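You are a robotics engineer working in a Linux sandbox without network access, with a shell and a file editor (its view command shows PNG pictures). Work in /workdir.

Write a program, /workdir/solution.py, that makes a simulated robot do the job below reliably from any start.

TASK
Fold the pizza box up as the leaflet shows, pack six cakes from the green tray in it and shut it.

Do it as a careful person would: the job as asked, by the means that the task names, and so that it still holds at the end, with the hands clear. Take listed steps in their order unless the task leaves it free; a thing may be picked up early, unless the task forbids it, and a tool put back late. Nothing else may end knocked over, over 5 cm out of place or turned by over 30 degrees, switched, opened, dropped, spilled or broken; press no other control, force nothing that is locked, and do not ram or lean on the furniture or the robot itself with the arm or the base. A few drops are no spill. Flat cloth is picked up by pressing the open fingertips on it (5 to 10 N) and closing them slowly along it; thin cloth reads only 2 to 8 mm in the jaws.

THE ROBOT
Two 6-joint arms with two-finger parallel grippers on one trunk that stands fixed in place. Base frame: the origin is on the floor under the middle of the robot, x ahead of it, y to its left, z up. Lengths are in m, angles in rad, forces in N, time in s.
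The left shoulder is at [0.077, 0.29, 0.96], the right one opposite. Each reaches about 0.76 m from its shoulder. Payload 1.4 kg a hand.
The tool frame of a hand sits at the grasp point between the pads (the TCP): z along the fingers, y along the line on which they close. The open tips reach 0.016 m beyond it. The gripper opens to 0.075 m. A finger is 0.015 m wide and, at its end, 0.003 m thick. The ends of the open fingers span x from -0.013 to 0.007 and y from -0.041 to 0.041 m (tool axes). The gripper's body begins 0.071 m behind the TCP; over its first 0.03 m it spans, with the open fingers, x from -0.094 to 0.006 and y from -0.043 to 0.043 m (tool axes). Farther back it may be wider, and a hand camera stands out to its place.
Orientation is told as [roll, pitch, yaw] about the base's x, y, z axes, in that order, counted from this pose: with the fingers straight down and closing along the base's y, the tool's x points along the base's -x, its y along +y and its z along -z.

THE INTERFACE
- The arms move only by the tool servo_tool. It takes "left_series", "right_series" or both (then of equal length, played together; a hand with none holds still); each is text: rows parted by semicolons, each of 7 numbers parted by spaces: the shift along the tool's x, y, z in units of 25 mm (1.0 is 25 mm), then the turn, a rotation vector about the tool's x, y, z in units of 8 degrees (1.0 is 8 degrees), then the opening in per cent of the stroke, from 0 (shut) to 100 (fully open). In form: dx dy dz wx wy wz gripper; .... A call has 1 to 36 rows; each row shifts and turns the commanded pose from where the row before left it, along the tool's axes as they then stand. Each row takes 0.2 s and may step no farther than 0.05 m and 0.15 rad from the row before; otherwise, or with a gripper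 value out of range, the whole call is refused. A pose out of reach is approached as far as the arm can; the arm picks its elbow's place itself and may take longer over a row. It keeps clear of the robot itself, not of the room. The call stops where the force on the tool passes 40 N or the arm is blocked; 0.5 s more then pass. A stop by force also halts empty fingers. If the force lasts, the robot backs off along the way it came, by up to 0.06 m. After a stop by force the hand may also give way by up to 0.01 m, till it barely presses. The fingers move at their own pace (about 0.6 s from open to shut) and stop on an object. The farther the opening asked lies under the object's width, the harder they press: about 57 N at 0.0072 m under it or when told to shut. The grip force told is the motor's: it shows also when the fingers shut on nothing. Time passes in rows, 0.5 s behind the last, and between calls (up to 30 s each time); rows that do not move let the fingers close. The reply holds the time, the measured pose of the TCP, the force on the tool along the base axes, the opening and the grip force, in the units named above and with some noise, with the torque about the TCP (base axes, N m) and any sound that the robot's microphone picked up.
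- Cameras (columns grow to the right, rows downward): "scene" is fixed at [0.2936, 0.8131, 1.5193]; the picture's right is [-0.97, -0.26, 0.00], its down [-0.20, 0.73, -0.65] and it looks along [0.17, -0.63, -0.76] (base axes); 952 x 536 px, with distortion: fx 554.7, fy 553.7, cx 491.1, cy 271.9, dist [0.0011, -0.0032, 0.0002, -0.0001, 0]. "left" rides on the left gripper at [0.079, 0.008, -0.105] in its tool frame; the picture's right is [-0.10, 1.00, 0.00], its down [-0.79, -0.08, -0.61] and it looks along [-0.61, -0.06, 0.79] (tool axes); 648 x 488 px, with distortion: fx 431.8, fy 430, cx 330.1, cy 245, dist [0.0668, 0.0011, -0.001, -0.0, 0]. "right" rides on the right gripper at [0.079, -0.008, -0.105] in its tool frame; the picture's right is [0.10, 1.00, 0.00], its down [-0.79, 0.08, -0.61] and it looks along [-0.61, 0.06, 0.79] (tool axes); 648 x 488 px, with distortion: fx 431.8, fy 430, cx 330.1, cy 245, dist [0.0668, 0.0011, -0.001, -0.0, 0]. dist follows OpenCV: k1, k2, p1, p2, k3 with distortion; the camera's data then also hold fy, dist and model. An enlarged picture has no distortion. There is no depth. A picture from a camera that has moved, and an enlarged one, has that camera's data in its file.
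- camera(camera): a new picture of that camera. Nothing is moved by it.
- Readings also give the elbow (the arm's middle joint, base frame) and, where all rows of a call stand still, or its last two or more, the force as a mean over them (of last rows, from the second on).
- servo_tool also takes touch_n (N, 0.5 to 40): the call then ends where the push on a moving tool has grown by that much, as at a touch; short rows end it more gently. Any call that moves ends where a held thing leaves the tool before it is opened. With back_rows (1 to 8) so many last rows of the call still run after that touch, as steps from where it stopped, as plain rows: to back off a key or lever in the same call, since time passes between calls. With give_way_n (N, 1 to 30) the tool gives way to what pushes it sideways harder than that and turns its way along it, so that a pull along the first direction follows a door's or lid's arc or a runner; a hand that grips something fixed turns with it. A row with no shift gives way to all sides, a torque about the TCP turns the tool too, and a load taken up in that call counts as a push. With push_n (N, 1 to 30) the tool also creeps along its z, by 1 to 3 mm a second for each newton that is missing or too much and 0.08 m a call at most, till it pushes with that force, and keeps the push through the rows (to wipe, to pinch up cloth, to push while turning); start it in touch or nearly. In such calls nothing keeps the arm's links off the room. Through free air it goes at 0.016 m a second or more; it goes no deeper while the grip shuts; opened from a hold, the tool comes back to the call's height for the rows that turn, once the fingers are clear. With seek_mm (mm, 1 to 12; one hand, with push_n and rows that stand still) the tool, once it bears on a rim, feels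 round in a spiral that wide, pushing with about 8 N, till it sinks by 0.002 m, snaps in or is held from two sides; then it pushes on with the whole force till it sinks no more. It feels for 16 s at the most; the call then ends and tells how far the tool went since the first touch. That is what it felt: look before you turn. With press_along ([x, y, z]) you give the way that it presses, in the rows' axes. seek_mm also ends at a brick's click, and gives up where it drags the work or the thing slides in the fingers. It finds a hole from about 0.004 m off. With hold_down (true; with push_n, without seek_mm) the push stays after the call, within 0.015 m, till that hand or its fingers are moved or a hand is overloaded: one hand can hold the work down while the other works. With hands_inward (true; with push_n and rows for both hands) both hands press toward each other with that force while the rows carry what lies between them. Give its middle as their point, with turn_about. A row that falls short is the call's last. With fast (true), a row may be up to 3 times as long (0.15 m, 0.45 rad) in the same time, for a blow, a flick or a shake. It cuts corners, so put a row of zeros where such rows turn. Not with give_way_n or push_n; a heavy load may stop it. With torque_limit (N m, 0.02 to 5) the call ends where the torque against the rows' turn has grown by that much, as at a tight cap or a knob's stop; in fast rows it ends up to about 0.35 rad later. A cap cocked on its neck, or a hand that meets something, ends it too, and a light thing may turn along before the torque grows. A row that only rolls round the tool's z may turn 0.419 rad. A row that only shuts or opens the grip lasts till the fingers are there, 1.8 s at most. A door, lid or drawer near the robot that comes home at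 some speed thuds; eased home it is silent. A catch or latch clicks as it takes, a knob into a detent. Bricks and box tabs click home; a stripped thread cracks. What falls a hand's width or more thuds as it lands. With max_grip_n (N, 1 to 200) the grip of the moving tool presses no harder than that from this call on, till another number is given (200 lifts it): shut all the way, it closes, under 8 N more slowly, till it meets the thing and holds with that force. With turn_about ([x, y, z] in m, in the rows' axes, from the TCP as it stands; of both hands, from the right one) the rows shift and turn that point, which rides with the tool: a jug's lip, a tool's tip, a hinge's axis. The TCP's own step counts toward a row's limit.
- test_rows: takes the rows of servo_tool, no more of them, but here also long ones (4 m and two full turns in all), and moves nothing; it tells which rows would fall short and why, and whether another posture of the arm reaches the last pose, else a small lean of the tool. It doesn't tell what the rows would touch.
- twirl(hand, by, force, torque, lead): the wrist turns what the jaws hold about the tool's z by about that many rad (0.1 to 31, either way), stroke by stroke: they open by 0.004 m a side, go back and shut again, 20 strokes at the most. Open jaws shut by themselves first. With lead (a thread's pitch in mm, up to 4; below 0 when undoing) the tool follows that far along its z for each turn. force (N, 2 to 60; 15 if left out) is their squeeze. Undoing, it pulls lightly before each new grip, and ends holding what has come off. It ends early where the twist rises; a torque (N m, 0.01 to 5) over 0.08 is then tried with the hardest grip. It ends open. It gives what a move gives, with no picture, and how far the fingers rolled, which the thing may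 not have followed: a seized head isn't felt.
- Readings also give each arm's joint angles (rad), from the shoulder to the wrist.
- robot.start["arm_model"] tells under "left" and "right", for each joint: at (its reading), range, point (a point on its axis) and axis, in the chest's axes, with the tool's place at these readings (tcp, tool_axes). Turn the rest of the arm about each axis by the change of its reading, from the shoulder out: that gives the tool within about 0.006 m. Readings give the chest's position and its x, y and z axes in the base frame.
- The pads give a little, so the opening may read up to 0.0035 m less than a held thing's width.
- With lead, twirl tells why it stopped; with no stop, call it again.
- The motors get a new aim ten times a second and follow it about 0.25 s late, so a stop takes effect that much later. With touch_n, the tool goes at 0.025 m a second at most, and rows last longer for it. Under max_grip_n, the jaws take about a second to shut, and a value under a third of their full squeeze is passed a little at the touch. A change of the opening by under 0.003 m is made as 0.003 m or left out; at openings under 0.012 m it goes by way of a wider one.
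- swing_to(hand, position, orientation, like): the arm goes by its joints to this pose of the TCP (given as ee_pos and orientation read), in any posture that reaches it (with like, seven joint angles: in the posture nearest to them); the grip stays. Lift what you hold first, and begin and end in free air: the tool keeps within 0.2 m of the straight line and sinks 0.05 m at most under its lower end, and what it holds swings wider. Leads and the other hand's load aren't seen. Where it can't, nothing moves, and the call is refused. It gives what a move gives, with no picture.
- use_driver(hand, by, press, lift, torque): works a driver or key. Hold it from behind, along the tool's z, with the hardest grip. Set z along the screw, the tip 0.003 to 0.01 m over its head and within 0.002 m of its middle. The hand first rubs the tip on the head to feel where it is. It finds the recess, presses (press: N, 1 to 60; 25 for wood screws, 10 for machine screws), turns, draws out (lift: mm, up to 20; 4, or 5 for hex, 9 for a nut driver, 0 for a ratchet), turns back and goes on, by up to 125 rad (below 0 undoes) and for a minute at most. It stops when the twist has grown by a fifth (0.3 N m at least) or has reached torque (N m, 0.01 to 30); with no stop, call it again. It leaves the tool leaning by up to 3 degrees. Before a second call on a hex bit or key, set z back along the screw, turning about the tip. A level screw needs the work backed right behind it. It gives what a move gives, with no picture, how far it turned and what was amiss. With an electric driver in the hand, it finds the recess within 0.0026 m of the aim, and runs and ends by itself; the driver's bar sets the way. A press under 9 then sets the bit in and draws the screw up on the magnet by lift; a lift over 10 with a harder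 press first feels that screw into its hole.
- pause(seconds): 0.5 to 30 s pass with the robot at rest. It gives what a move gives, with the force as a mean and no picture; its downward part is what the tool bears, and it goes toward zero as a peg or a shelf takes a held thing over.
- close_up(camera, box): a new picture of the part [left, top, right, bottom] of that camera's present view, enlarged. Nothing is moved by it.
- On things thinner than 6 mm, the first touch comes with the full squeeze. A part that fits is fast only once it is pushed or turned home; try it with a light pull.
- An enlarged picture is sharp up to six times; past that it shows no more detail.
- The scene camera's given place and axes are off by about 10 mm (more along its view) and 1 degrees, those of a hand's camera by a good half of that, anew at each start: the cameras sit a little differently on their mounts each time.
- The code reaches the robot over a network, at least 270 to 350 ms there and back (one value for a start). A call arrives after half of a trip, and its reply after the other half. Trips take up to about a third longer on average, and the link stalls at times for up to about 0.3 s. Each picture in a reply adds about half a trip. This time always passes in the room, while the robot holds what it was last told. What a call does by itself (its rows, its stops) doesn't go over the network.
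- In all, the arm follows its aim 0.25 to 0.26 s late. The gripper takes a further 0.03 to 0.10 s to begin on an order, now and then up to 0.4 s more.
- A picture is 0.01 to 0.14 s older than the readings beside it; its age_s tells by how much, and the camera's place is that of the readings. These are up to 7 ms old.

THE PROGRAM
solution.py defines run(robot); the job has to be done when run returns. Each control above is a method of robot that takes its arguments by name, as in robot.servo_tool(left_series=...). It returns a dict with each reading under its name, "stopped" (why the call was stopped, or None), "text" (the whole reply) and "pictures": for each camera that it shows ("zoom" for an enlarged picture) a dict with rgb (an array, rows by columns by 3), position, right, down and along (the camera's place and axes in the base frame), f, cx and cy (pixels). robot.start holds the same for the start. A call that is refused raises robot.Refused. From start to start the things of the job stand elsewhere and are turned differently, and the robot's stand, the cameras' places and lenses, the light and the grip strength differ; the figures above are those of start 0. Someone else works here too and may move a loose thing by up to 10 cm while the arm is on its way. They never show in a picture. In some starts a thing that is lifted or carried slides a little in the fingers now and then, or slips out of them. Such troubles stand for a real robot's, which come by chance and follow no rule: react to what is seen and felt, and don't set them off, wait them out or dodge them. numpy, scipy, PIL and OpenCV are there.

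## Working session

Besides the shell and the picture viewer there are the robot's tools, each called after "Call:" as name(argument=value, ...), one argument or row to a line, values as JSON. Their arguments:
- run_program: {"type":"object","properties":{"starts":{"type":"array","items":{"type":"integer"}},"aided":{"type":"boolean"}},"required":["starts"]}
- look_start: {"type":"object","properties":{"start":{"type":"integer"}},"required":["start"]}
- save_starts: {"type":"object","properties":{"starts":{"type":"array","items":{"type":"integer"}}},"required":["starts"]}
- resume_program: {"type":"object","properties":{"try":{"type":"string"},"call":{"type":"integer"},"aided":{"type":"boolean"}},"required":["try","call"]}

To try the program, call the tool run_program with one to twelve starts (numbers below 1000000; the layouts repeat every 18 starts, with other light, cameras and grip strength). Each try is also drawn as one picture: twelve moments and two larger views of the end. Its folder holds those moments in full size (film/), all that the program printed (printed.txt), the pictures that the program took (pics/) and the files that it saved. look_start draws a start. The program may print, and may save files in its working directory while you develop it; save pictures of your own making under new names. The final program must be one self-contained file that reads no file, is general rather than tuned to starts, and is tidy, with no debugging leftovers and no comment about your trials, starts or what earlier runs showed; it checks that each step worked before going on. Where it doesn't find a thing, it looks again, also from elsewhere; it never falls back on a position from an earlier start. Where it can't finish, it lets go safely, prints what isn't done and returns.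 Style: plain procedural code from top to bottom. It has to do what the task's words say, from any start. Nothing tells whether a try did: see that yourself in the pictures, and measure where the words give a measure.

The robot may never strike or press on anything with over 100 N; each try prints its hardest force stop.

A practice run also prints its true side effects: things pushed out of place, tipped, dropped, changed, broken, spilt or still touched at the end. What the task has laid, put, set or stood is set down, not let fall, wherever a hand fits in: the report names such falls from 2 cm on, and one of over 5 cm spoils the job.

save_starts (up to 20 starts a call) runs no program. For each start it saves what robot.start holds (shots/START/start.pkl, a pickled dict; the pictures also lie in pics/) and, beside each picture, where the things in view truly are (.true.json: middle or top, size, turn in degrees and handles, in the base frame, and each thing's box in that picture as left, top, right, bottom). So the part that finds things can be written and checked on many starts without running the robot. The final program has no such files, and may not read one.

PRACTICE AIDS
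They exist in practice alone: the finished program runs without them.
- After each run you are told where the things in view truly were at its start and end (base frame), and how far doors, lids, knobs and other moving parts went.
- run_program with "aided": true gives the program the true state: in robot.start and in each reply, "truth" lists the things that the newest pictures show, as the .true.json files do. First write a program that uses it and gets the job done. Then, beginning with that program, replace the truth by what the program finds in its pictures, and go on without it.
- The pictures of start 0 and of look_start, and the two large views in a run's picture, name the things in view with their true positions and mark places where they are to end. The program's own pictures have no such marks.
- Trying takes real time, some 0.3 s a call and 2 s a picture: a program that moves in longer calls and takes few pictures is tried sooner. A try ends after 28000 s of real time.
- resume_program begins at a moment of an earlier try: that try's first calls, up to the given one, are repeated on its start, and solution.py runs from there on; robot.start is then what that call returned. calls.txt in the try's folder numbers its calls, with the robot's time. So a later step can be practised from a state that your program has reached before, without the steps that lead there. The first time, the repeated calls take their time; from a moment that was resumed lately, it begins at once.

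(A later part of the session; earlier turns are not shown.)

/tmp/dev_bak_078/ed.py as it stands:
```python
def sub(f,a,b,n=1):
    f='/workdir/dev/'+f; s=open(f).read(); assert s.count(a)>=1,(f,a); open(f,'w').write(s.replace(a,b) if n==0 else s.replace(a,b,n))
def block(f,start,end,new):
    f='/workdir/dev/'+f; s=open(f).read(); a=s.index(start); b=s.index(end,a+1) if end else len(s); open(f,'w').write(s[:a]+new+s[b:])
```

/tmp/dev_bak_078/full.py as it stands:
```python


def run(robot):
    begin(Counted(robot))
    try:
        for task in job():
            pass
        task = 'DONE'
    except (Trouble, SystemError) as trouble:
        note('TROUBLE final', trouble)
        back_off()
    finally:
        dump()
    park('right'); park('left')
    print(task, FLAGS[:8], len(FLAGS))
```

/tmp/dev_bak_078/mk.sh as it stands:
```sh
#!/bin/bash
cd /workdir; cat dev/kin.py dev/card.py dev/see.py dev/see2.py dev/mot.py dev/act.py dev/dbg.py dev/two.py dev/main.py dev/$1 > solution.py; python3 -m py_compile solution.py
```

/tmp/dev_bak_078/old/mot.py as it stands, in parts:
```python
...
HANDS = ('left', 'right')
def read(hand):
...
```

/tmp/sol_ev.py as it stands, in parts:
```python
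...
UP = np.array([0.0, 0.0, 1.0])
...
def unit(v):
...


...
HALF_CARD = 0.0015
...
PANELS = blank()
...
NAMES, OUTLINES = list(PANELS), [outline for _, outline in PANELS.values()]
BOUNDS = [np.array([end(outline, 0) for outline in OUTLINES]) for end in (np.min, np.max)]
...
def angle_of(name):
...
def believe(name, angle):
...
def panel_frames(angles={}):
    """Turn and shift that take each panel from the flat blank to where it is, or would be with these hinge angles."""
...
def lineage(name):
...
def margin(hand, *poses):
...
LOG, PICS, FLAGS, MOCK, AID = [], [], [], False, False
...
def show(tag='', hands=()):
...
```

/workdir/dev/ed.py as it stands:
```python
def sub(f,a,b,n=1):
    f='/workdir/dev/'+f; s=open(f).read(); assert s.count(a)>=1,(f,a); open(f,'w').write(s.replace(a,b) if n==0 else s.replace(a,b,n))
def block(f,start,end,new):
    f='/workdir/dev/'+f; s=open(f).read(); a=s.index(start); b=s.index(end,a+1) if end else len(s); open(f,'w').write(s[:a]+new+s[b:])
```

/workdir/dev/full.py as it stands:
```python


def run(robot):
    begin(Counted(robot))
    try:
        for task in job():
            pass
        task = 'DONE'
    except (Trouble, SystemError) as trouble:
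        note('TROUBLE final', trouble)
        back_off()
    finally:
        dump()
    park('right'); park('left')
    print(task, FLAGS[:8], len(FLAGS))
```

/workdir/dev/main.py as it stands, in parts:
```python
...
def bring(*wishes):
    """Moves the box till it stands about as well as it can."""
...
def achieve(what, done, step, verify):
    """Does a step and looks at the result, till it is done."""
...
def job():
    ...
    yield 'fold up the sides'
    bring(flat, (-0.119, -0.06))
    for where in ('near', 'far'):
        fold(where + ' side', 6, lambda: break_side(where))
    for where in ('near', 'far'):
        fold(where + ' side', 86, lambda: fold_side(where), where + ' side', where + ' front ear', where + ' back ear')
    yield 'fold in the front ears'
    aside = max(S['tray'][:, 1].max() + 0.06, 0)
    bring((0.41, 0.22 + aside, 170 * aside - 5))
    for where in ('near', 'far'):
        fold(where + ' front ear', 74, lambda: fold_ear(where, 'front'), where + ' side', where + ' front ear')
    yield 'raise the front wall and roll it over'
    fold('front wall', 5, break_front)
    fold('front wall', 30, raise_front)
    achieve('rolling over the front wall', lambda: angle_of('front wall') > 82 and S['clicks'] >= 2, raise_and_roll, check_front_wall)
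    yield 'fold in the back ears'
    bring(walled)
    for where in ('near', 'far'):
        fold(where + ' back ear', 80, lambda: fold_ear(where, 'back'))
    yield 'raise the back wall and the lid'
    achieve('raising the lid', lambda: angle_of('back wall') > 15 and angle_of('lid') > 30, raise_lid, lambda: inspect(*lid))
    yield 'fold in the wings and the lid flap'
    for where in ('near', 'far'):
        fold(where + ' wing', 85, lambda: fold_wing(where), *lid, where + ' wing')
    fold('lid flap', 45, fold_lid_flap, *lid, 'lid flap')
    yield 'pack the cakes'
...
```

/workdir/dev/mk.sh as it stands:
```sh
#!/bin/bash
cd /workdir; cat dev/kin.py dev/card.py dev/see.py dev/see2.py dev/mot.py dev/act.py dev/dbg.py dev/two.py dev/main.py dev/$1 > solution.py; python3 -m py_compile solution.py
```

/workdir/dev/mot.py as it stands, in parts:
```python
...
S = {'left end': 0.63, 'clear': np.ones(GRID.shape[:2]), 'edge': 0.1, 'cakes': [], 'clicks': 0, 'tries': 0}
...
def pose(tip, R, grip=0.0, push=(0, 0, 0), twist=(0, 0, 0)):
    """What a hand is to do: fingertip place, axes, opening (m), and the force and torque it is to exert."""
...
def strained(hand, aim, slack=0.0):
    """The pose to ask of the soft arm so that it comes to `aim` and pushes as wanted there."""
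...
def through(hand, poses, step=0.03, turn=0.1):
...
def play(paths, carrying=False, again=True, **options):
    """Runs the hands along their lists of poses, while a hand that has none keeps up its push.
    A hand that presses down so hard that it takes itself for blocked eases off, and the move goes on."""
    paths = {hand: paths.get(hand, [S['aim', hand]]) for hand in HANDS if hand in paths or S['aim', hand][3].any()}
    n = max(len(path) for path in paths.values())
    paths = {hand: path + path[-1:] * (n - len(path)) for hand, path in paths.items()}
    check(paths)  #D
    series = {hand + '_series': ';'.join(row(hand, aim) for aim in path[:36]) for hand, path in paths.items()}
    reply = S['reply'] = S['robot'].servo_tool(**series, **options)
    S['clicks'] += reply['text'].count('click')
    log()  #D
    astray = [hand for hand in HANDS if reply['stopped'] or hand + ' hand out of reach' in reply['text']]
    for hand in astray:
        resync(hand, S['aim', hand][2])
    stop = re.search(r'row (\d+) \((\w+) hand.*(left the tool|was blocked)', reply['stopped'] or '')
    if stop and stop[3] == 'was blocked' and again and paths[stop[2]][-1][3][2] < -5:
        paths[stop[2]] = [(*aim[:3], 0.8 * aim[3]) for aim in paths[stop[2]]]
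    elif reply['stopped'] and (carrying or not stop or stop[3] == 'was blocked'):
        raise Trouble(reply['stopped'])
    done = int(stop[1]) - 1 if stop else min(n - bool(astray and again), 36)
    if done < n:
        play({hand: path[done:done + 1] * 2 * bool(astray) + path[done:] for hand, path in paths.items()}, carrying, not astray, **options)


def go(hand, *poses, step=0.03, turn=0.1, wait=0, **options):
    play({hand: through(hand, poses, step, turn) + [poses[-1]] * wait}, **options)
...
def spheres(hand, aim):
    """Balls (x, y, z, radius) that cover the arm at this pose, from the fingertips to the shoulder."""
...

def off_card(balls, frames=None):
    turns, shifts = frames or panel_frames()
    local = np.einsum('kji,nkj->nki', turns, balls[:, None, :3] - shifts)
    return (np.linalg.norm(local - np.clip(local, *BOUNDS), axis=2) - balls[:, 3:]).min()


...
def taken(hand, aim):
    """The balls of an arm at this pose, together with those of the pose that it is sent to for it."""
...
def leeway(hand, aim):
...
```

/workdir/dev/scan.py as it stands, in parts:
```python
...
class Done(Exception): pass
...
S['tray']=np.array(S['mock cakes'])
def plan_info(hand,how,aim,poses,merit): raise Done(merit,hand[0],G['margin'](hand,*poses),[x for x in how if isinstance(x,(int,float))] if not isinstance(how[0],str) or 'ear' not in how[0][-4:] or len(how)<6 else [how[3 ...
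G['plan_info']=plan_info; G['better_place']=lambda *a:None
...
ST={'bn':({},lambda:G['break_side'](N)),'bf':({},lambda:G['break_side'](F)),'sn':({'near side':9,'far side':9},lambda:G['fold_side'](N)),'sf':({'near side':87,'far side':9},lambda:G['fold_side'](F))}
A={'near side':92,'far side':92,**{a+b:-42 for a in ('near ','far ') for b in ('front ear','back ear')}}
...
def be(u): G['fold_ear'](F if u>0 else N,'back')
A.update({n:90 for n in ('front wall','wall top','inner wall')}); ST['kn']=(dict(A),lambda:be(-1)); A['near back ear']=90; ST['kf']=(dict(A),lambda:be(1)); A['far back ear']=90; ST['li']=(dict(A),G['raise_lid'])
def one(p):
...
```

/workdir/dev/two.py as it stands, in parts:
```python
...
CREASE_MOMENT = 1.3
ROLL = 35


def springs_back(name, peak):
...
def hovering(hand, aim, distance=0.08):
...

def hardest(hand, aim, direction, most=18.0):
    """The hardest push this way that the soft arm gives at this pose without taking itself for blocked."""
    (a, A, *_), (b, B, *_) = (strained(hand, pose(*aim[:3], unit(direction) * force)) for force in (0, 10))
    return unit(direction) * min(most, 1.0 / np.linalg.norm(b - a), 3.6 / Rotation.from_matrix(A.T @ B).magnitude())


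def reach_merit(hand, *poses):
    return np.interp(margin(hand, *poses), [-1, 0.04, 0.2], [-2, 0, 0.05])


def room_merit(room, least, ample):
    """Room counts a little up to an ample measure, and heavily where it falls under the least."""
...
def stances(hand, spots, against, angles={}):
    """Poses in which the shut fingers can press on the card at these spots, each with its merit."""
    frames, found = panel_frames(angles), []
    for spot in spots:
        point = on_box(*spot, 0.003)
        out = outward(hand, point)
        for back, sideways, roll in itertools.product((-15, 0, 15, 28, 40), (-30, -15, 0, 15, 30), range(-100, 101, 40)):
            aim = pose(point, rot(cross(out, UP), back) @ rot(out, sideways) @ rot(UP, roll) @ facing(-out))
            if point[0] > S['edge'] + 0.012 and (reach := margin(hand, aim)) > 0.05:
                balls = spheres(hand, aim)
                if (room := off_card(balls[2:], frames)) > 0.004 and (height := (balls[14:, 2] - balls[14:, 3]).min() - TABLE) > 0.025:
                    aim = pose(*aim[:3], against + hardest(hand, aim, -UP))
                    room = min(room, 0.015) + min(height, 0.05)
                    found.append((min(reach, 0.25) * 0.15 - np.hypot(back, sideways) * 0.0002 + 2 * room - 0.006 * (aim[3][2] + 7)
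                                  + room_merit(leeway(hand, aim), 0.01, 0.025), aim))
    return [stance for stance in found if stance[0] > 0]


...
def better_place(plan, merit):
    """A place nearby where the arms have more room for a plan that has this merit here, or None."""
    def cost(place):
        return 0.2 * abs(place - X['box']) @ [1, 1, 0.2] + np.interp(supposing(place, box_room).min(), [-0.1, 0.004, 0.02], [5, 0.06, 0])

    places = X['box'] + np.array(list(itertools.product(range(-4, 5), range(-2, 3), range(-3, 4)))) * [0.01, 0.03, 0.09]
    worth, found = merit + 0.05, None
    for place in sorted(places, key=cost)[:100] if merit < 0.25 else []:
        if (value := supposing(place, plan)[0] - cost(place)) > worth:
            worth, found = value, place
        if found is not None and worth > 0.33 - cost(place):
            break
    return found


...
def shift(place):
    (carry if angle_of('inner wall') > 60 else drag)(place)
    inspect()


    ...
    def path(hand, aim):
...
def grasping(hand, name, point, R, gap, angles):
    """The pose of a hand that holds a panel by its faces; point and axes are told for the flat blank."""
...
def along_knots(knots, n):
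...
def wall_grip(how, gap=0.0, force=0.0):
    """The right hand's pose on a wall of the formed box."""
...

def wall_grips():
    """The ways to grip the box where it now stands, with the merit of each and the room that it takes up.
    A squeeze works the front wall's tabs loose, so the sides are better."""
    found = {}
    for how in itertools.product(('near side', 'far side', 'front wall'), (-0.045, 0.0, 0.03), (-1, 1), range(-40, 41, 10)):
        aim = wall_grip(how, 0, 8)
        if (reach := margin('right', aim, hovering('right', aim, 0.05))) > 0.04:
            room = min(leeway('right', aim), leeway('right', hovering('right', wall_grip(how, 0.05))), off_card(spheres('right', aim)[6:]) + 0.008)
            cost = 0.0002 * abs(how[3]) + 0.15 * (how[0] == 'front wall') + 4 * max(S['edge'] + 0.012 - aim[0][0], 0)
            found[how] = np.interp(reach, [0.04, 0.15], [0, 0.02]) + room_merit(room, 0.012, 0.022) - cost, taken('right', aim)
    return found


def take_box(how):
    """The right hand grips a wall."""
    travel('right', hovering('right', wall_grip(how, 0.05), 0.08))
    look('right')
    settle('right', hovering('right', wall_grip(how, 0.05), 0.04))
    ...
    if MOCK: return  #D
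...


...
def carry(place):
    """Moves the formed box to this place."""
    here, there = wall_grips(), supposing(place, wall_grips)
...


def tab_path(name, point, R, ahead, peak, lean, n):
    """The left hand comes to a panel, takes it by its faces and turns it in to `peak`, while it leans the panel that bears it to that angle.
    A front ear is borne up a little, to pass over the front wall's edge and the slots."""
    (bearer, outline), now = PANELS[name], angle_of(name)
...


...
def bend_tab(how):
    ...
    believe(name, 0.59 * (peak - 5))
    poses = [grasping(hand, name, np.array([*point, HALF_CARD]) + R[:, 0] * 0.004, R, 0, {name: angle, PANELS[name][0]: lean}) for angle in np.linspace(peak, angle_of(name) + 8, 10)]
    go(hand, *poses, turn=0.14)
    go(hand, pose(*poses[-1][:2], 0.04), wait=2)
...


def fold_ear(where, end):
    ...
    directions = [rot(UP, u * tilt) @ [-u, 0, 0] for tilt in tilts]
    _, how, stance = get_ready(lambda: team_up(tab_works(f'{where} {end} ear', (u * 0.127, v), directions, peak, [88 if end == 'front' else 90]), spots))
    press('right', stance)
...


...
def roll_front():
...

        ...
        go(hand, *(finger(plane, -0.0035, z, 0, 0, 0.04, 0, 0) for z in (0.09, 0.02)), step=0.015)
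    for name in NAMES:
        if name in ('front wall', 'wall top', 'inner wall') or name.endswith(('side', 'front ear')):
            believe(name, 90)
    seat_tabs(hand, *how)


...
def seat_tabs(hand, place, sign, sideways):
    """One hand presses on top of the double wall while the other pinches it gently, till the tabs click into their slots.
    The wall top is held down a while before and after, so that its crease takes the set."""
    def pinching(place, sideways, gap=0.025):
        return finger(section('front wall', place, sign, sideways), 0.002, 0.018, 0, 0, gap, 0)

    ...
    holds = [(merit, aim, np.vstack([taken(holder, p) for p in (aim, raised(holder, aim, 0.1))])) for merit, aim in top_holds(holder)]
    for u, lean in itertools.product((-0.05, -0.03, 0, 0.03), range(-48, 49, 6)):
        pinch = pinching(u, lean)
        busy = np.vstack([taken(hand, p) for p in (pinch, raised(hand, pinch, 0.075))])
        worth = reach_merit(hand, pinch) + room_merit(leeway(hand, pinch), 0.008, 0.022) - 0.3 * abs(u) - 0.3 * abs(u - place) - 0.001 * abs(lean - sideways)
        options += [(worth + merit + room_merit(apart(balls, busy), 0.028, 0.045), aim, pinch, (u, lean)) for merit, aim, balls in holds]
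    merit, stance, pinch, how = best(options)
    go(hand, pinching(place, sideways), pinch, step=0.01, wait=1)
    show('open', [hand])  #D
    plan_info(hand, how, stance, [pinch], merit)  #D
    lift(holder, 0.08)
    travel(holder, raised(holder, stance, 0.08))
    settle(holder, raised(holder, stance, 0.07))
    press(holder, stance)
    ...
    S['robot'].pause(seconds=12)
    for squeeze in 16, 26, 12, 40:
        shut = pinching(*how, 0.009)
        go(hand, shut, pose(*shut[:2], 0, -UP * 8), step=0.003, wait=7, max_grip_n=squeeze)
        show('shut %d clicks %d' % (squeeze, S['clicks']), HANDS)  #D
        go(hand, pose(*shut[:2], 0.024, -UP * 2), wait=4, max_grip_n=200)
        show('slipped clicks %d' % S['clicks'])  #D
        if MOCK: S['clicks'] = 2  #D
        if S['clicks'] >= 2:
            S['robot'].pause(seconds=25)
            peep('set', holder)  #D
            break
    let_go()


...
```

```bash
cd /workdir && cat > /tmp/e3.py <<'EOF'
exec(open('/workdir/dev/ed.py').read())
block('two.py','def hardest(','def reach_merit','''def hardest(hand, aim, direction, most=18.0, besides=np.zeros(3)):
    """The hardest push this way, besides a given one, that the soft arm gives at this pose without taking itself for blocked."""
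    (a, A, *_), (b, B, *_) = (strained(hand, pose(*aim[:3], force)) for force in (np.zeros(3), unit(direction) * 10 + besides))
    return besides + unit(direction) * min(most, 0.95 / np.linalg.norm(b - a), 3.2 / Rotation.from_matrix(A.T @ B).magnitude())


''')
sub('two.py',"against + hardest(hand, aim, -UP))","hardest(hand, aim, -UP, besides=against))")
sub('two.py',"+ 2 * room - 0.006 * (aim[3][2] + 7)","+ 2 * room + np.interp(-aim[3][2], [5, 9, 18], [-0.08, 0.012, 0.066])")
# gentle return after a stop
sub('mot.py',"""    if done < n:
        play({hand: path[done:done + 1] * 2 * bool(astray) + path[done:] for hand, path in paths.items()}, carrying, not astray, **options)
""","""    if done < n:
        if astray:
            play({hand: through(hand, [path[done]]) + [path[done]] for hand, path in paths.items()}, carrying, False, **options)
        play({hand: path[done:] for hand, path in paths.items()}, carrying, not astray, **options)
""")
sub('mot.py',"0.8 * aim[3]","0.75 * aim[3]")
sub('mot.py',"""def off_card(balls, frames=None):
    turns, shifts = frames or panel_frames()
    local = np.einsum('kji,nkj->nki', turns, balls[:, None, :3] - shifts)
    return (np.linalg.norm(local - np.clip(local, *BOUNDS), axis=2) - balls[:, 3:]).min()""","""def off_card(balls, frames=None, but=()):
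    turns, shifts = frames or panel_frames()
    local = np.einsum('kji,nkj->nki', turns, balls[:, None, :3] - shifts)
    return (np.linalg.norm(local - np.clip(local, *BOUNDS), axis=2) - balls[:, 3:])[:, [name not in but for name in NAMES]].min()""")
# wall grips
block('two.py','def wall_grips(','def take_box','''def wall_grips():
    """The ways to grip the box where it now stands, with the merit of each and the room that it takes up.
    A squeeze works the front wall's tabs loose, so the sides are better."""
    walls, frames, found = ['near side', 'far side', 'front wall'][:2 + (S['clicks'] >= 2)], panel_frames(), {}
    for how in itertools.product(walls, (-0.045, -0.02, 0.0, 0.03), (-1, 1), range(-40, 41, 10)):
        aim = wall_grip(how, 0, 8)
        if (reach := margin('right', aim, hovering('right', aim, 0.05))) > 0.04:
            held, balls = DOUBLE_WALL if how[0] == 'front wall' else how[:1], np.vstack([spheres('right', wall_grip(how, gap)) for gap in (0, 0.05)])
            room = min(leeway('right', aim), leeway('right', hovering('right', wall_grip(how, 0.05))),
                       off_card(spheres('right', aim)[6:], frames) + 0.008, off_card(balls, frames, held) + 0.004)
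            cost = 0.0002 * abs(how[3]) + 0.15 * (how[0] == 'front wall') + 4 * max(S['edge'] + 0.012 - aim[0][0], 0)
            found[how] = np.interp(reach, [0.04, 0.15], [0, 0.02]) + room_merit(room, 0.012, 0.022) - cost, taken('right', aim)
    return found


''')
sub('two.py',"ROLL = 35\n","ROLL = 35\nDOUBLE_WALL = 'front wall', 'wall top', 'inner wall', 'near front ear', 'far front ear'\n")
sub('two.py',"(carry if angle_of('inner wall') > 60 else drag)(place)","(carry if angle_of('far front ear') > 60 else drag)(place)")
sub('two.py','"""Moves the formed box to this place."""','"""Moves the box to this place by one of its walls."""')
sub('two.py',"""    for name in NAMES:
        if name in ('front wall', 'wall top', 'inner wall') or name.endswith(('side', 'front ear')):
            believe(name, 90)
""","""    for name in *DOUBLE_WALL, 'near side', 'far side':
        believe(name, 90)
""")
# ears
sub('two.py',"[88 if end == 'front' else 90]","[84 if end == 'front' else 90]")
sub('two.py',"""    poses = [grasping(hand, name, np.array([*point, HALF_CARD]) + R[:, 0] * 0.004, R, 0, {name: angle, PANELS[name][0]: lean}) for angle in np.linspace(peak, angle_of(name) + 8, 10)]
""","""    poses = [grasping(hand, name, np.array([*point, HALF_CARD]) + R[:, 0] * 0.004, R, 0, dict(zip(lineage(name), angles)))
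             for angles in along_knots([(peak, lean), (angle_of(name) + 8, 89 if name.endswith('ear') else lean)], 10)]
""")
sub('two.py',"A front ear is borne up a little, to pass over","A front ear is kept level and borne up a little, to pass over")
# seat
sub('two.py',"""        worth = reach_merit(hand, pinch) + room_merit(leeway(hand, pinch), 0.008, 0.022) - 0.3 * abs(u) - 0.3 * abs(u - place) - 0.001 * abs(lean - sideways)
""","""        room = min(leeway(hand, pinch), off_card(spheres(hand, pinch)[4:], but=DOUBLE_WALL))
        worth = reach_merit(hand, pinch) + room_merit(room, 0.01, 0.022) - 0.3 * abs(u) - 0.3 * abs(u - place) - 0.001 * abs(lean - sideways)
""")
sub('two.py',"(-0.05, -0.03, 0, 0.03), range(-48, 49, 6)):\n        pinch","(-0.045, -0.03, -0.015, 0, 0.03), range(-48, 49, 6)):\n        pinch")
block('two.py',"    for squeeze in 16, 26, 12, 40:","        if MOCK: S['clicks']","""    shut = pinching(*how, 0.009)
    for _ in range(4):
        go(holder, pose(*stance[:3], -UP * 7))
        go(hand, shut, pose(*shut[:2], 0, -UP * 6), step=0.003, wait=5)
        show('shut clicks %d' % S['clicks'], HANDS)  #D
        go(holder, stance)
        go(hand, S['aim', hand], wait=4, max_grip_n=12)
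        show('eased clicks %d' % S['clicks'], HANDS)  #D
        go(hand, pose(*shut[:2], 0.024, -UP * 2), wait=4, max_grip_n=200)
        show('slipped clicks %d' % S['clicks'])  #D
""")
sub('two.py',"while the other pinches it gently, till the tabs click into their slots.","and the other pinches it, in turns, till the tabs click into their slots.")
sub('main.py',"bring((0.41, 0.22 + aside, 170 * aside - 5))","bring((0.405, 0.23 + aside, 170 * aside - 13))")
sub('main.py',"    achieve('rolling over","    bring(walled)\n    achieve('rolling over")
EOF
python3 /tmp/e3.py && sh dev/mk.sh full.py && time OMP_NUM_THREADS=1 python3 dev/scan.py 9 .405 .23 -20,-13,-6 en,ef,tb,rf;  OMP_NUM_THREADS=1 python3 dev/scan.py 15 .39,.405,.42 .29,.31 -13,-5,3,10 en,ef,tb,rf 0
```

```text
0.41 0.23 -20 room[ 68. 188. 172.] | en  0.35 l m0.20 [15, -12] | ef  0.40 l m0.23 [30, 0] | tb  0.40 l m0.43 [0.055, 1, 0] | rf  0.28 r m0.00 [0.02, -1, 18]
0.41 0.23 -13 room[ 64. 196. 164.] | en  0.39 l m0.71 [30, 0] | ef  0.40 l m0.13 [30, 0] | tb  0.40 l m0.36 [0.055, -1, -15] | rf  0.38 r m0.17 [0.02, -1, 42]
0.41 0.23  -6 room[ 66. 200. 156.] | en  0.41 l m0.25 [0, -12] | ef  0.36 l m0.04 [30, 0] | tb  0.41 l m0.39 [0.055, -1, -30] | rf  0.39 r m0.21 [0, 1, 42]
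0.39 0.29 -13 room[92. 24. 99.] | en  0.13 l m0.50 [30, 0] | ef  0.40 l m0.25 [30, 0] | tb  0.39 l m0.56 [0.055, -1, -15] | rf -0.05 r m-0.16 [0.02, -1, 42]
0.39 0.29  -5 room[97. 17. 90.] | en  0.37 l m0.61 [30, 0] | ef  0.40 l m0.14 [30, 0] | tb  0.38 l m0.39 [0.055, -1, -15] | rf  0.27 r m0.00 [0.02, -1, 36]
0.39 0.29   3 room[80. 23. 82.] | en  0.39 l m0.65 [15, 0] | ef  0.36 l m0.04 [30, 0] | tb  0.38 l m0.35 [0.055, 1, 15] | rf  0.30 r m0.02 [-0.02, 1, 42]
0.39 0.29  10 room[60. 28. 75.] | en  0.38 l m0.41 [0, -12] | ef  0.17 l m-0.05 [30, 0] | tb  0.38 l m0.25 [0.055, 1, 15] | rf  0.36 r m0.11 [-0.02, 1, 42]
0.39 0.31 -13 room[92. 40. 99.] | en  0.12 l m0.46 [30, 0] | ef  0.39 l m0.30 [30, 0] | tb  0.39 l m0.53 [0.055, -1, -15] | rf -0.35 r m-0.32 [0.02, -1, 42]
0.39 0.31  -5 room[98. 36. 90.] | en  0.37 l m0.56 [30, 0] | ef  0.40 l m0.19 [30, 0] | tb  0.38 l m0.41 [0.025, 1, 15] | rf  0.10 r m-0.08 [0, -1, 42]
0.39 0.31   3 room[80. 43. 82.] | en  0.37 l m0.19 [0, -12] | ef  0.37 l m0.08 [30, 0] | tb  0.38 l m0.25 [0.055, 1, 0] | rf  0.22 r m-0.03 [-0.02, 1, 42]
0.39 0.31  10 room[67. 47. 75.] | en  0.36 l m0.34 [0, -12] | ef  0.26 l m-0.01 [30, 0] | tb  0.37 l m0.24 [0.025, 1, 15] | rf  0.27 r m0.00 [-0.02, 1, 42]
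0.41 0.29 -13 room[107.  15. 114.] | en  0.36 l m0.55 [30, 0] | ef  0.39 l m0.26 [30, 0] | tb  0.39 l m0.54 [0.055, -1, -15] | rf -0.10 r m-0.19 [0, -1, 42]
0.41 0.29  -5 room[112.  12. 105.] | en  0.39 l m0.66 [30, 0] | ef  0.40 l m0.15 [30, 0] | tb  0.38 l m0.40 [0.025, 1, 15] | rf  0.27 r m0.00 [0, -1, 36]
0.41 0.29   3 room[95. 20. 97.] | en  0.39 l m0.24 [0, -12] | ef  0.36 l m0.05 [30, 0] | tb  0.38 l m0.20 [0.055, 1, 0] | rf  0.26 r m0.00 [0, 1, 42]
0.41 0.29  10 room[74. 25. 90.] | en  0.37 l m0.39 [0, -12] | ef  0.18 l m-0.05 [30, 0] | tb  0.38 l m0.25 [0.055, 1, 15] | rf  0.35 r m0.06 [-0.02, 1, 42]
0.41 0.31 -13 room[107.  32. 114.] | en  0.36 l m0.51 [30, 0] | ef  0.39 l m0.31 [30, 0] | tb  0.38 l m0.51 [0.055, -1, -15] | rf -0.39 r m-0.34 [0.02, -1, 42]
0.41 0.31  -5 room[113.  32. 105.] | en  0.37 l m0.25 [15, -12] | ef  0.40 l m0.20 [30, 0] | tb  0.38 l m0.36 [0.025, 1, 15] | rf  0.07 r m-0.09 [-0.02, -1, 42]
0.41 0.31   3 room[95. 40. 97.] | en  0.37 l m0.44 [15, -12] | ef  0.37 l m0.09 [30, 0] | tb  0.38 l m0.26 [0.055, 1, 0] | rf  0.16 r m-0.06 [-0.02, -1, 30]
0.41 0.31  10 room[82. 45. 90.] | en  0.34 l m0.32 [0, -12] | ef  0.26 l m-0.00 [30, 0] | tb  0.37 l m0.25 [0.025, 1, 15] | rf  0.27 r m0.00 [-0.02, 1, 42]
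0.42 0.29 -13 room[110.   7. 129.] | en  0.39 l m0.60 [30, 0] | ef  0.39 l m0.27 [30, 0] | tb  0.39 l m0.52 [0.055, -1, -15] | rf -0.14 r m-0.21 [0, -1, 42]
0.42 0.29  -5 room[127.  11. 120.] | en  0.39 l m0.24 [0, 0] | ef  0.39 l m0.16 [30, 0] | tb  0.38 l m0.32 [0.055, 1, 0] | rf  0.26 r m0.00 [-0.02, -1, 36]
0.42 0.29   3 room[110.  17. 112.] | en  0.39 l m0.22 [0, -12] | ef  0.36 l m0.05 [30, 0] | tb  0.38 l m0.31 [0.025, 1, 15] | rf  0.26 r m0.00 [-0.02, 1, 42]
0.42 0.29  10 room[ 88.  25. 105.] | en  0.35 l m0.36 [0, -12] | ef  0.19 l m-0.04 [30, 0] | tb  0.37 l m0.20 [0.025, 1, 15] | rf  0.30 r m0.02 [-0.02, 1, 42]
0.42 0.31 -13 room[114.  26. 129.] | en  0.38 l m0.52 [30, 0] | ef  0.38 l m0.31 [30, 0] | tb  0.38 l m0.33 [0.025, -1, 0] | rf -0.45 r m-0.37 [0.02, -1, 42]
0.42 0.31  -5 room[128.  31. 120.] | en  0.38 l m0.23 [15, -12] | ef  0.39 l m0.20 [30, 0] | tb  0.37 l m0.29 [0.025, 1, 15] | rf  0.04 r m-0.11 [-0.02, -1, 42]
0.42 0.31   3 room[110.  37. 112.] | en  0.36 l m0.42 [15, -12] | ef  0.37 l m0.09 [30, 0] | tb  0.38 l m0.23 [0.055, 1, 0] | rf  0.10 r m-0.09 [-0.02, -1, 30]
0.42 0.31  10 room[ 96.  45. 105.] | en  0.33 l m0.30 [0, -12] | ef  0.27 l m0.00 [30, 0] | tb  0.37 l m0.20 [0.025, -1, 15] | rf  0.23 r m-0.02 [-0.02, 1, 42]
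real	0m17.071s
user	0m22.659s
sys	0m0.426s
```

```bash
cd /workdir && sed -i 's/\[:100\] if merit < 0.25 else/[:100] if merit < 0.29 else/' dev/two.py && sh dev/mk.sh full.py && time OMP_NUM_THREADS=1 python3 dev/mock.py '15,14' && grep -h "^===\|^plan\|^SHIFT" /tmp/mock/15.txt /tmp/mock/14.txt | cut -c1-170 | grep -v cakes
```

```text
15 t=1560 calls 460 pics 79: front wall: SHIFT 0.23 [405. 317.   2.] [405. 287.   7.]  ; near back ear: SHIFT -0.28 [395. 227.   4.] [385. 197.  -1.]  
14 t=1612 calls 478 pics 81: near side: ROOM l 5 feel_table; near side: ROOM l 8 feel_edge; near side: ROOM l 6 break_side; near side: ROOM l 6 let_go; near side: ROOM l 0 travel; far side: SHIFT 0.10 [360. 220.   6.] [380. 220.  -5.]  ; far side: ROOM l 3 travel; far side: ROOM r -5 feel_table; far side: ROOM r -2 feel_edge; far side: ROOM r -4 break_side; far side: ROOM r -4 let_go; near side: ROOM r -5 feel_table; near side: ROOM r -2 feel_edge; far side: SHIFT -0.04 [380. 220.  -5.] [360. 220.  -5.]  ; rolling over the front: plan 0.15   ; rolling over the front: CARD r -4 park; rolling over the front: ROOM r 6 seat_tabs; far back ear: SHIFT 0.25 [395. 114.   2.] [365. 114.   2.]  
=== bring [404. 287.  17.] 0.161 -> 0.049 try 0 t=74 call 34 real 5 cpu 6
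plan 0.79 left [0.0] room115/137 m0.33 | hold [ -40 -110] lean31 m0.21 apart194 card14 F-9
=== folding the near side try 0 t=113 call 49 real 9 cpu 9
plan 0.43 left [-0.015, 1.0, 0.0, -1.0] room116/70 m0.27 | hold [-119  -60] lean21 m0.21 apart70 card22 F-18
=== folding the far side try 0 t=161 call 65 real 12 cpu 12
plan 0.31 right [-0.045, -1.0, -36.0, -1.0] room55/109 m0.05 | hold [119 -10] lean30 m0.34 apart56 card20 F-18
=== folding the near side try 0 t=211 call 82 real 15 cpu 15
plan 0.35 right [-0.045, -1.0, -42.0] room58/119 m0.19 | hold [ 55 -10] lean21 m0.31 apart50 card17 F-18
=== folding the far side try 0 t=293 call 101 real 19 cpu 19
plan 0.34 left [-0.015, 1.0, -12.0] room120/80 m0.36 | hold [-55 -60] lean28 m0.39 apart39 card6 F-12
=== bring [405. 317.   2.] 0.057 -> 0.000 try 0 t=374 call 119 real 22 cpu 23
plan 0.81 left [0.0] room113/113 m0.38 | hold [ -40 -110] lean15 m0.22 apart243 card17 F-12
=== folding the near front ear try 0 t=415 call 134 real 25 cpu 25
plan 0.38 left ['near front ear', 0.0, 140.0, 84.0] room30/148 m0.58 | hold [  30 -170] lean31 m0.17 apart69 card18 F-12
=== folding the far front ear try 0 t=476 call 155 real 27 cpu 27
plan 0.40 left ['far front ear', 0.0, 140.0, 84.0] room135/55 m0.34 | hold [ -70 -170] lean31 m0.65 apart71 card18 F-14
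=== folding the front wall try 0 t=539 call 176 real 28 cpu 28
plan 0.37 left ['far', 0.025, 1.0, 15.0] room151/83 m0.27 | hold [  0 -99] lean31 m0.30 apart92 card14 F-9
=== folding the front wall try 0 t=583 call 192 real 30 cpu 30
SHIFT 0.23 [405. 317.   2.] [405. 287.   7.]
plan 0.34 right [-0.02, 1.0, 42.0] room57/195 m0.05 | hold [15 25] lean21 m0.53 apart48 card14 F-18
=== bring [395. 227.   4.] 0.109 -> 0.061 try 0 t=668 call 224 real 111 cpu 110
=== rolling over the front wall try 0 t=702 call 238 real 113 cpu 112
plan 0.44 right [0.0, 1.0, 48.0] room41/132 m0.29 | hold [ 0 40] lean30 m0.81 apart72 card15 F-18
plan 0.24 right [-0.03, 48.0] room27/189 m0.62 | hold [ 55 -79] lean22 m0.31 apart47 card20 F-22
=== folding the near back ear try 0 t=824 call 277 real 121 cpu 120
SHIFT -0.28 [395. 227.   4.] [385. 197.  -1.]
plan 0.33 left ['near back ear', 0.0, 156.0, 90.0] room25/148 m0.54 | hold [ 60 -25] lean31 m0.06 apart62 card10 F-12
=== folding the far back ear try 0 t=921 call 312 real 158 cpu 157
plan 0.34 left ['far back ear', 12.0, 156.0, 90.0] room136/75 m0.35 | hold [-20 -45] lean31 m0.50 apart47 card9 F-13
=== raising the lid try 0 t=988 call 333 real 160 cpu 159
plan 0.37 left [0.015, -1.0, 0.0, 1.0] room137/60 m0.22 | hold [-20   5] lean40 m0.74 apart94 card10 F-12
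=== folding the near wing try 0 t=1063 call 358 real 163 cpu 162
plan 0.19 left [12.0, 157.0, 38.0, 20.0] room29/143 m0.36 | hold [-102  -45] lean20 m0.30 apart61 card-2 F-8
=== folding the far wing try 0 t=1142 call 385 real 187 cpu 186
plan 0.23 left [0.0, 157.0, 53.0, -14.0] room115/134 m0.21 | hold [-102  -45] lean20 m0.24 apart84 card-2 F-8
=== folding the lid flap try 0 t=1211 call 410 real 210 cpu 209
plan 0.17 left [12.0, 118.0, 15.0, 0.0] room170/89 m0.10 | hold [-101  -20] lean30 m0.58 apart62 card-1 F-8
=== bring [420. 189.   6.] 0.067 -> 0.038 try 0 t=1282 call 435 real 228 cpu 226
=== shutting the lid try 0 t=1460 call 521 real 239 cpu 237
=== bring [360. 220.   6.] 0.167 -> 0.060 try 0 t=71 call 34 real 5 cpu 6
plan 0.85 left [0.0] room84/39 m0.40 | hold [ -40 -110] lean15 m0.28 apart157 card22 F-17
=== folding the near side try 0 t=106 call 49 real 10 cpu 10
plan 0.42 left [-0.015, 1.0, -6.0, -1.0] room19/27 m0.33 | hold [-119  -60] lean15 m0.58 apart64 card22 F-18
=== folding the far side try 0 t=152 call 65 real 13 cpu 13
SHIFT 0.10 [360. 220.   6.] [380. 220.  -5.]
plan 0.85 left [0.0] room97/67 m0.47 | hold [ -40 -110] lean0 m0.40 apart205 card21 F-18
plan 0.33 right [-0.015, -1.0, -36.0, -1.0] room8/50 m0.44 | hold [119  15] lean21 m0.54 apart51 card14 F-12
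=== folding the near side try 0 t=240 call 97 real 68 cpu 67
plan 0.35 right [-0.015, -1.0, -42.0] room8/29 m0.73 | hold [55 15] lean21 m0.46 apart50 card14 F-18
=== folding the far side try 0 t=323 call 116 real 73 cpu 72
SHIFT -0.04 [380. 220.  -5.] [360. 220.  -5.]
plan 0.85 left [0.0] room128/67 m0.41 | hold [ -40 -110] lean0 m0.36 apart212 card21 F-18
plan 0.34 right [-0.045, 1.0, 42.0] room14/30 m0.09 | hold [-55 -10] lean21 m0.56 apart64 card15 F-18
=== bring [399. 230.  -1.] 0.072 -> 0.037 try 0 t=438 call 149 real 94 cpu 93
plan 0.85 left [0.0] room110/46 m0.73 | hold [ -40 -110] lean0 m0.40 apart213 card21 F-18
=== folding the near front ear try 0 t=476 call 164 real 99 cpu 97
plan 0.42 left ['near front ear', 0.0, 140.0, 84.0] room19/53 m0.66 | hold [  30 -170] lean21 m0.32 apart55 card18 F-18
=== folding the far front ear try 0 t=538 call 185 real 101 cpu 99
plan 0.31 left ['far front ear', 0.0, 140.0, 84.0] room8/17 m0.08 | hold [ -70 -170] lean31 m1.16 apart72 card13 F-16
=== folding the front wall try 0 t=603 call 206 real 103 cpu 101
plan 0.40 left ['near', 0.055, -1.0, -30.0] room70/85 m0.31 | hold [  0 -99] lean15 m0.24 apart52 card16 F-15
=== folding the front wall try 0 t=646 call 222 real 105 cpu 103
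plan 0.39 right [-0.02, 1.0, 36.0] room41/55 m0.24 | hold [-40  25] lean33 m0.90 apart61 card13 F-18
=== bring [395. 114.   2.] 0.070 -> 0.001 try 0 t=694 call 240 real 109 cpu 107
=== rolling over the front wall try 0 t=728 call 254 real 111 cpu 109
plan 0.49 right [-0.015, 1.0, 12.0] room79/60 m0.29 | hold [ 0 40] lean31 m0.77 apart81 card13 F-18
plan 0.15 right [-0.03, 48.0] room25/45 m0.86 | hold [ 80 -79] lean20 m0.07 apart50 card20 F-15
=== folding the near back ear try 0 t=884 call 297 real 119 cpu 116
plan 0.38 left ['near back ear', 12.0, 156.0, 90.0] room29/38 m0.31 | hold [ 20 -25] lean33 m0.14 apart66 card7 F-17
=== folding the far back ear try 0 t=947 call 318 real 121 cpu 119
SHIFT 0.25 [395. 114.   2.] [365. 114.   2.]
plan 0.37 left ['far back ear', 0.0, 156.0, 90.0] room15/38 m0.40 | hold [-20 -45] lean31 m1.18 apart68 card4 F-15
=== raising the lid try 0 t=1047 call 353 real 144 cpu 141
plan 0.38 left [-0.015, -1.0, -12.0, 1.0] room35/99 m0.35 | hold [-20  20] lean40 m0.53 apart63 card11 F-18
=== folding the near wing try 0 t=1119 call 378 real 147 cpu 144
plan 0.21 left [0.0, 157.0, 38.0, 20.0] room19/93 m0.33 | hold [-102  -45] lean20 m0.83 apart57 card-2 F-8
=== folding the far wing try 0 t=1193 call 404 real 171 cpu 167
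plan 0.24 left [0.0, 157.0, 38.0, -20.0] room82/97 m0.18 | hold [-102  -45] lean0 m0.32 apart72 card-4 F-8
=== folding the lid flap try 0 t=1262 call 429 real 194 cpu 190
plan 0.16 left [12.0, 118.0, 15.0, 0.0] room56/49 m0.10 | hold [-102  -45] lean20 m1.04 apart51 card-2 F-8
=== bring [410. 116.   5.] 0.088 -> 0.013 try 0 t=1338 call 455 real 212 cpu 208
=== shutting the lid try 0 t=1514 call 541 real 225 cpu 221
real	4m0.907s
user	7m39.900s
sys	0m0.959s
```

```bash
cd /workdir && cat > /tmp/e4.py <<'EOF'
exec(open('/workdir/dev/ed.py').read())
sub('scan.py',"ST['kn']=","ST['se']=(dict(A,**{'front wall':90}),lambda:G['seat_tabs']('right',-0.015,1,30)); ST['kn']=")
sub('two.py',"""    go(hand, pinching(place, sideways), pinch, step=0.01, wait=1)
    show('open', [hand])  #D
    plan_info(hand, how, stance, [pinch], merit)  #D
""","""    plan_info(hand, how, stance, [pinch], merit)  #D
    go(hand, pinching(place, sideways), pinch, step=0.01, wait=1)
    show('open', [hand])  #D
""")
sub('two.py',"0.002, 0.018, 0, 0, gap, 0)","0.002, 0.018, 0, 0.1, gap, 0)")
sub('scan.py',"""raise Done(merit,hand[0],G['margin'](hand,*poses),""","""raise Done(merit,hand[0]+' h%.2f F%.0f'%(G['margin'](G['other'](hand),aim),aim[3][2]),G['margin'](hand,*poses),""")
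EOF
python3 /tmp/e4.py && sh dev/mk.sh full.py && time OMP_NUM_THREADS=1 python3 dev/scan.py 9 .37,.395,.42 .12,.15,.18,.21 2,12 ro,se,kn,kf
```

```text
0.37 0.12   2 room[ 57. 198. 113.] | ro  0.49 r h0.66 F-18 m0.31 [-0.03, 1, 6] | se  0.21 r h0.11 F-19 m0.95 [0, 42] | kn -0.13 l h0.29 F-17 m-0.19 [30, 12] | kf  0.38 l h0.99 F-13 m0.38 [15, 12]
0.37 0.12  12 room[ 16. 196. 103.] | ro  0.49 r h0.64 F-18 m0.29 [-0.03, 1, 6] | se  0.24 r h0.33 F-25 m0.98 [-0.015, 48] | kn -0.91 l h0.18 F-17 m-0.48 [30, 12] | kf  0.37 l h1.22 F-15 m0.26 [0, 12]
0.37 0.15   2 room[ 57. 228. 113.] | ro  0.48 r h0.62 F-18 m0.31 [-0.015, 1, 18] | se  0.22 r h0.18 F-20 m0.84 [0, 48] | kn  0.11 l h0.11 F-17 m-0.05 [30, 12] | kf  0.38 l h0.99 F-13 m0.31 [15, 12]
0.37 0.15  12 room[ 16. 226. 103.] | ro  0.48 r h0.81 F-18 m0.33 [-0.015, 1, 18] | se  0.23 r h0.23 F-25 m0.95 [-0.015, 48] | kn -0.70 l h0.06 F-16 m-0.35 [30, 12] | kf  0.36 l h1.02 F-14 m0.19 [0, 12]
0.37 0.18   2 room[ 57. 258. 113.] | ro  0.47 r h0.77 F-18 m0.30 [0, 1, 30] | se  0.23 r h0.25 F-21 m0.83 [0, 48] | kn  0.28 l h0.21 F-12 m0.10 [30, 12] | kf  0.37 l h0.95 F-12 m0.23 [15, 12]
0.37 0.18  12 room[ 16. 255. 103.] | ro  0.48 r h0.77 F-18 m0.29 [-0.015, 1, 24] | se  0.23 r h0.58 F-26 m0.92 [-0.03, 48] | kn -0.43 l h0.13 F-12 m-0.20 [30, 12] | kf  0.35 l h0.82 F-14 m0.38 [15, 12]
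0.37 0.21   2 room[ 58. 288. 113.] | ro  0.45 r h0.86 F-18 m0.33 [0, 1, 42] | se  0.22 r h0.24 F-24 m0.73 [-0.015, 48] | kn  0.26 l h0.05 F-11 m0.26 [30, 12] | kf  0.35 l h0.74 F-12 m0.15 [15, 12]
0.37 0.21  12 room[ 16. 285. 103.] | ro  0.47 r h0.75 F-18 m0.32 [0, 1, 36] | se  0.24 r h0.20 F-22 m0.77 [-0.015, 42] | kn -0.53 l h0.12 F-10 m-0.04 [30, 12] | kf  0.34 l h0.61 F-13 m0.30 [15, 12]
0.40 0.12   2 room[ 82. 200. 138.] | ro  0.48 r h0.76 F-18 m0.33 [-0.03, 1, 12] | se  0.21 r h0.13 F-18 m0.96 [-0.015, 42] | kn  0.10 l h0.10 F-17 m0.07 [30, 0] | kf  0.38 l h0.99 F-13 m0.28 [15, 12]
0.40 0.12  12 room[ 41. 192. 128.] | ro  0.49 r h0.97 F-18 m0.32 [0, 1, 18] | se  0.23 r h0.25 F-22 m0.99 [-0.03, 48] | kn -0.61 l h0.06 F-17 m-0.43 [30, 12] | kf  0.38 l h1.13 F-14 m0.25 [0, 12]
0.40 0.15   2 room[ 82. 229. 138.] | ro  0.48 r h0.75 F-18 m0.27 [-0.03, 1, 18] | se  0.23 r h0.19 F-19 m0.85 [-0.015, 48] | kn  0.18 l h0.26 F-12 m-0.02 [30, 12] | kf  0.37 l h0.99 F-12 m0.29 [15, 12]
0.40 0.15  12 room[ 41. 222. 128.] | ro  0.48 r h0.92 F-18 m0.30 [0, 1, 24] | se  0.22 r h0.33 F-23 m0.97 [-0.03, 48] | kn -0.41 l h0.18 F-12 m-0.31 [30, 12] | kf  0.36 l h0.94 F-14 m0.17 [0, 12]
0.40 0.18   2 room[ 82. 259. 138.] | ro  0.47 r h0.87 F-18 m0.33 [-0.03, 1, 30] | se  0.23 r h0.23 F-19 m0.84 [-0.015, 48] | kn  0.29 l h0.09 F-12 m0.12 [30, 12] | kf  0.37 l h0.85 F-12 m0.22 [15, 12]
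0.40 0.18  12 room[ 41. 251. 128.] | ro  0.47 r h0.70 F-18 m0.27 [-0.03, 1, 24] | se  0.21 r h0.14 F-20 m0.90 [-0.015, 42] | kn -0.60 l h0.25 F-12 m-0.17 [30, 12] | kf  0.35 l h0.74 F-13 m0.37 [15, 12]
0.40 0.21   2 room[ 83. 289. 138.] | ro  0.46 r h0.80 F-18 m0.31 [-0.015, 1, 42] | se  0.22 r h0.29 F-21 m0.71 [-0.03, 48] | kn  0.00 l h0.08 F-10 m0.26 [30, 12] | kf  0.35 l h0.64 F-11 m0.34 [30, 12]
0.40 0.21  12 room[ 41. 281. 128.] | ro  0.47 r h0.82 F-18 m0.31 [-0.015, 1, 36] | se  0.23 r h0.19 F-20 m0.68 [-0.015, 42] | kn -0.36 l h0.06 F-12 m-0.03 [30, 12] | kf  0.35 l h0.54 F-12 m0.30 [15, 12]
0.42 0.12   2 room[107. 196. 163.] | ro  0.48 r h1.12 F-18 m0.27 [-0.015, 1, 18] | se  0.20 r h0.13 F-18 m0.90 [-0.015, 48] | kn  0.01 l h0.29 F-12 m-0.11 [30, 12] | kf  0.33 l h0.98 F-14 m0.07 [0, 12]
0.42 0.12  12 room[ 66. 189. 153.] | ro  0.48 r h1.07 F-18 m0.28 [-0.015, 1, 18] | se  0.19 r h0.23 F-22 m1.02 [-0.03, 48] | kn -0.55 l h0.22 F-12 m-0.38 [30, 12] | kf  0.38 l h1.01 F-14 m0.23 [0, 12]
0.42 0.15   2 room[107. 226. 163.] | ro  0.47 r h0.85 F-18 m0.30 [-0.03, 1, 24] | se  0.21 r h0.18 F-17 m0.86 [-0.03, 48] | kn  0.21 l h0.13 F-12 m0.01 [30, 12] | kf  0.33 l h0.79 F-13 m0.14 [15, 12]
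0.42 0.15  12 room[ 66. 219. 153.] | ro  0.48 r h1.03 F-18 m0.28 [-0.015, 1, 24] | se  0.19 r h0.06 F-17 m0.67 [-0.015, 30] | kn -0.35 l h0.05 F-12 m-0.27 [30, 12] | kf  0.36 l h0.82 F-13 m0.16 [0, 12]
0.42 0.18   2 room[107. 256. 163.] | ro  0.46 r h0.96 F-18 m0.31 [-0.015, 1, 36] | se  0.21 r h0.23 F-17 m0.85 [-0.03, 48] | kn -0.06 l h0.13 F-10 m0.13 [30, 12] | kf  0.36 l h0.74 F-12 m0.18 [15, 12]
0.42 0.18  12 room[ 66. 249. 153.] | ro  0.47 r h0.75 F-18 m0.34 [-0.03, 1, 30] | se  0.21 r h0.13 F-18 m0.80 [-0.015, 42] | kn -0.55 l h0.13 F-12 m-0.15 [30, 12] | kf  0.35 l h0.63 F-13 m0.29 [15, 12]
0.42 0.21   2 room[ 89. 286. 163.] | ro  0.45 r h0.74 F-18 m0.28 [-0.03, 1, 42] | se  0.20 r h0.30 F-17 m0.64 [-0.03, 48] | kn -0.32 l h0.20 F-9 m0.25 [30, 12] | kf  0.35 l h0.54 F-11 m0.14 [15, 12]
0.42 0.21  12 room[ 66. 279. 153.] | ro  0.46 r h0.76 F-18 m0.30 [-0.03, 1, 36] | se  0.23 r h0.19 F-19 m0.73 [-0.015, 48] | kn -0.75 l h0.12 F-10 m-0.02 [30, 12] | kf  0.35 l h0.43 F-12 m0.29 [15, 12]
real	1m37.350s
user	3m6.555s
sys	0m0.495s
```

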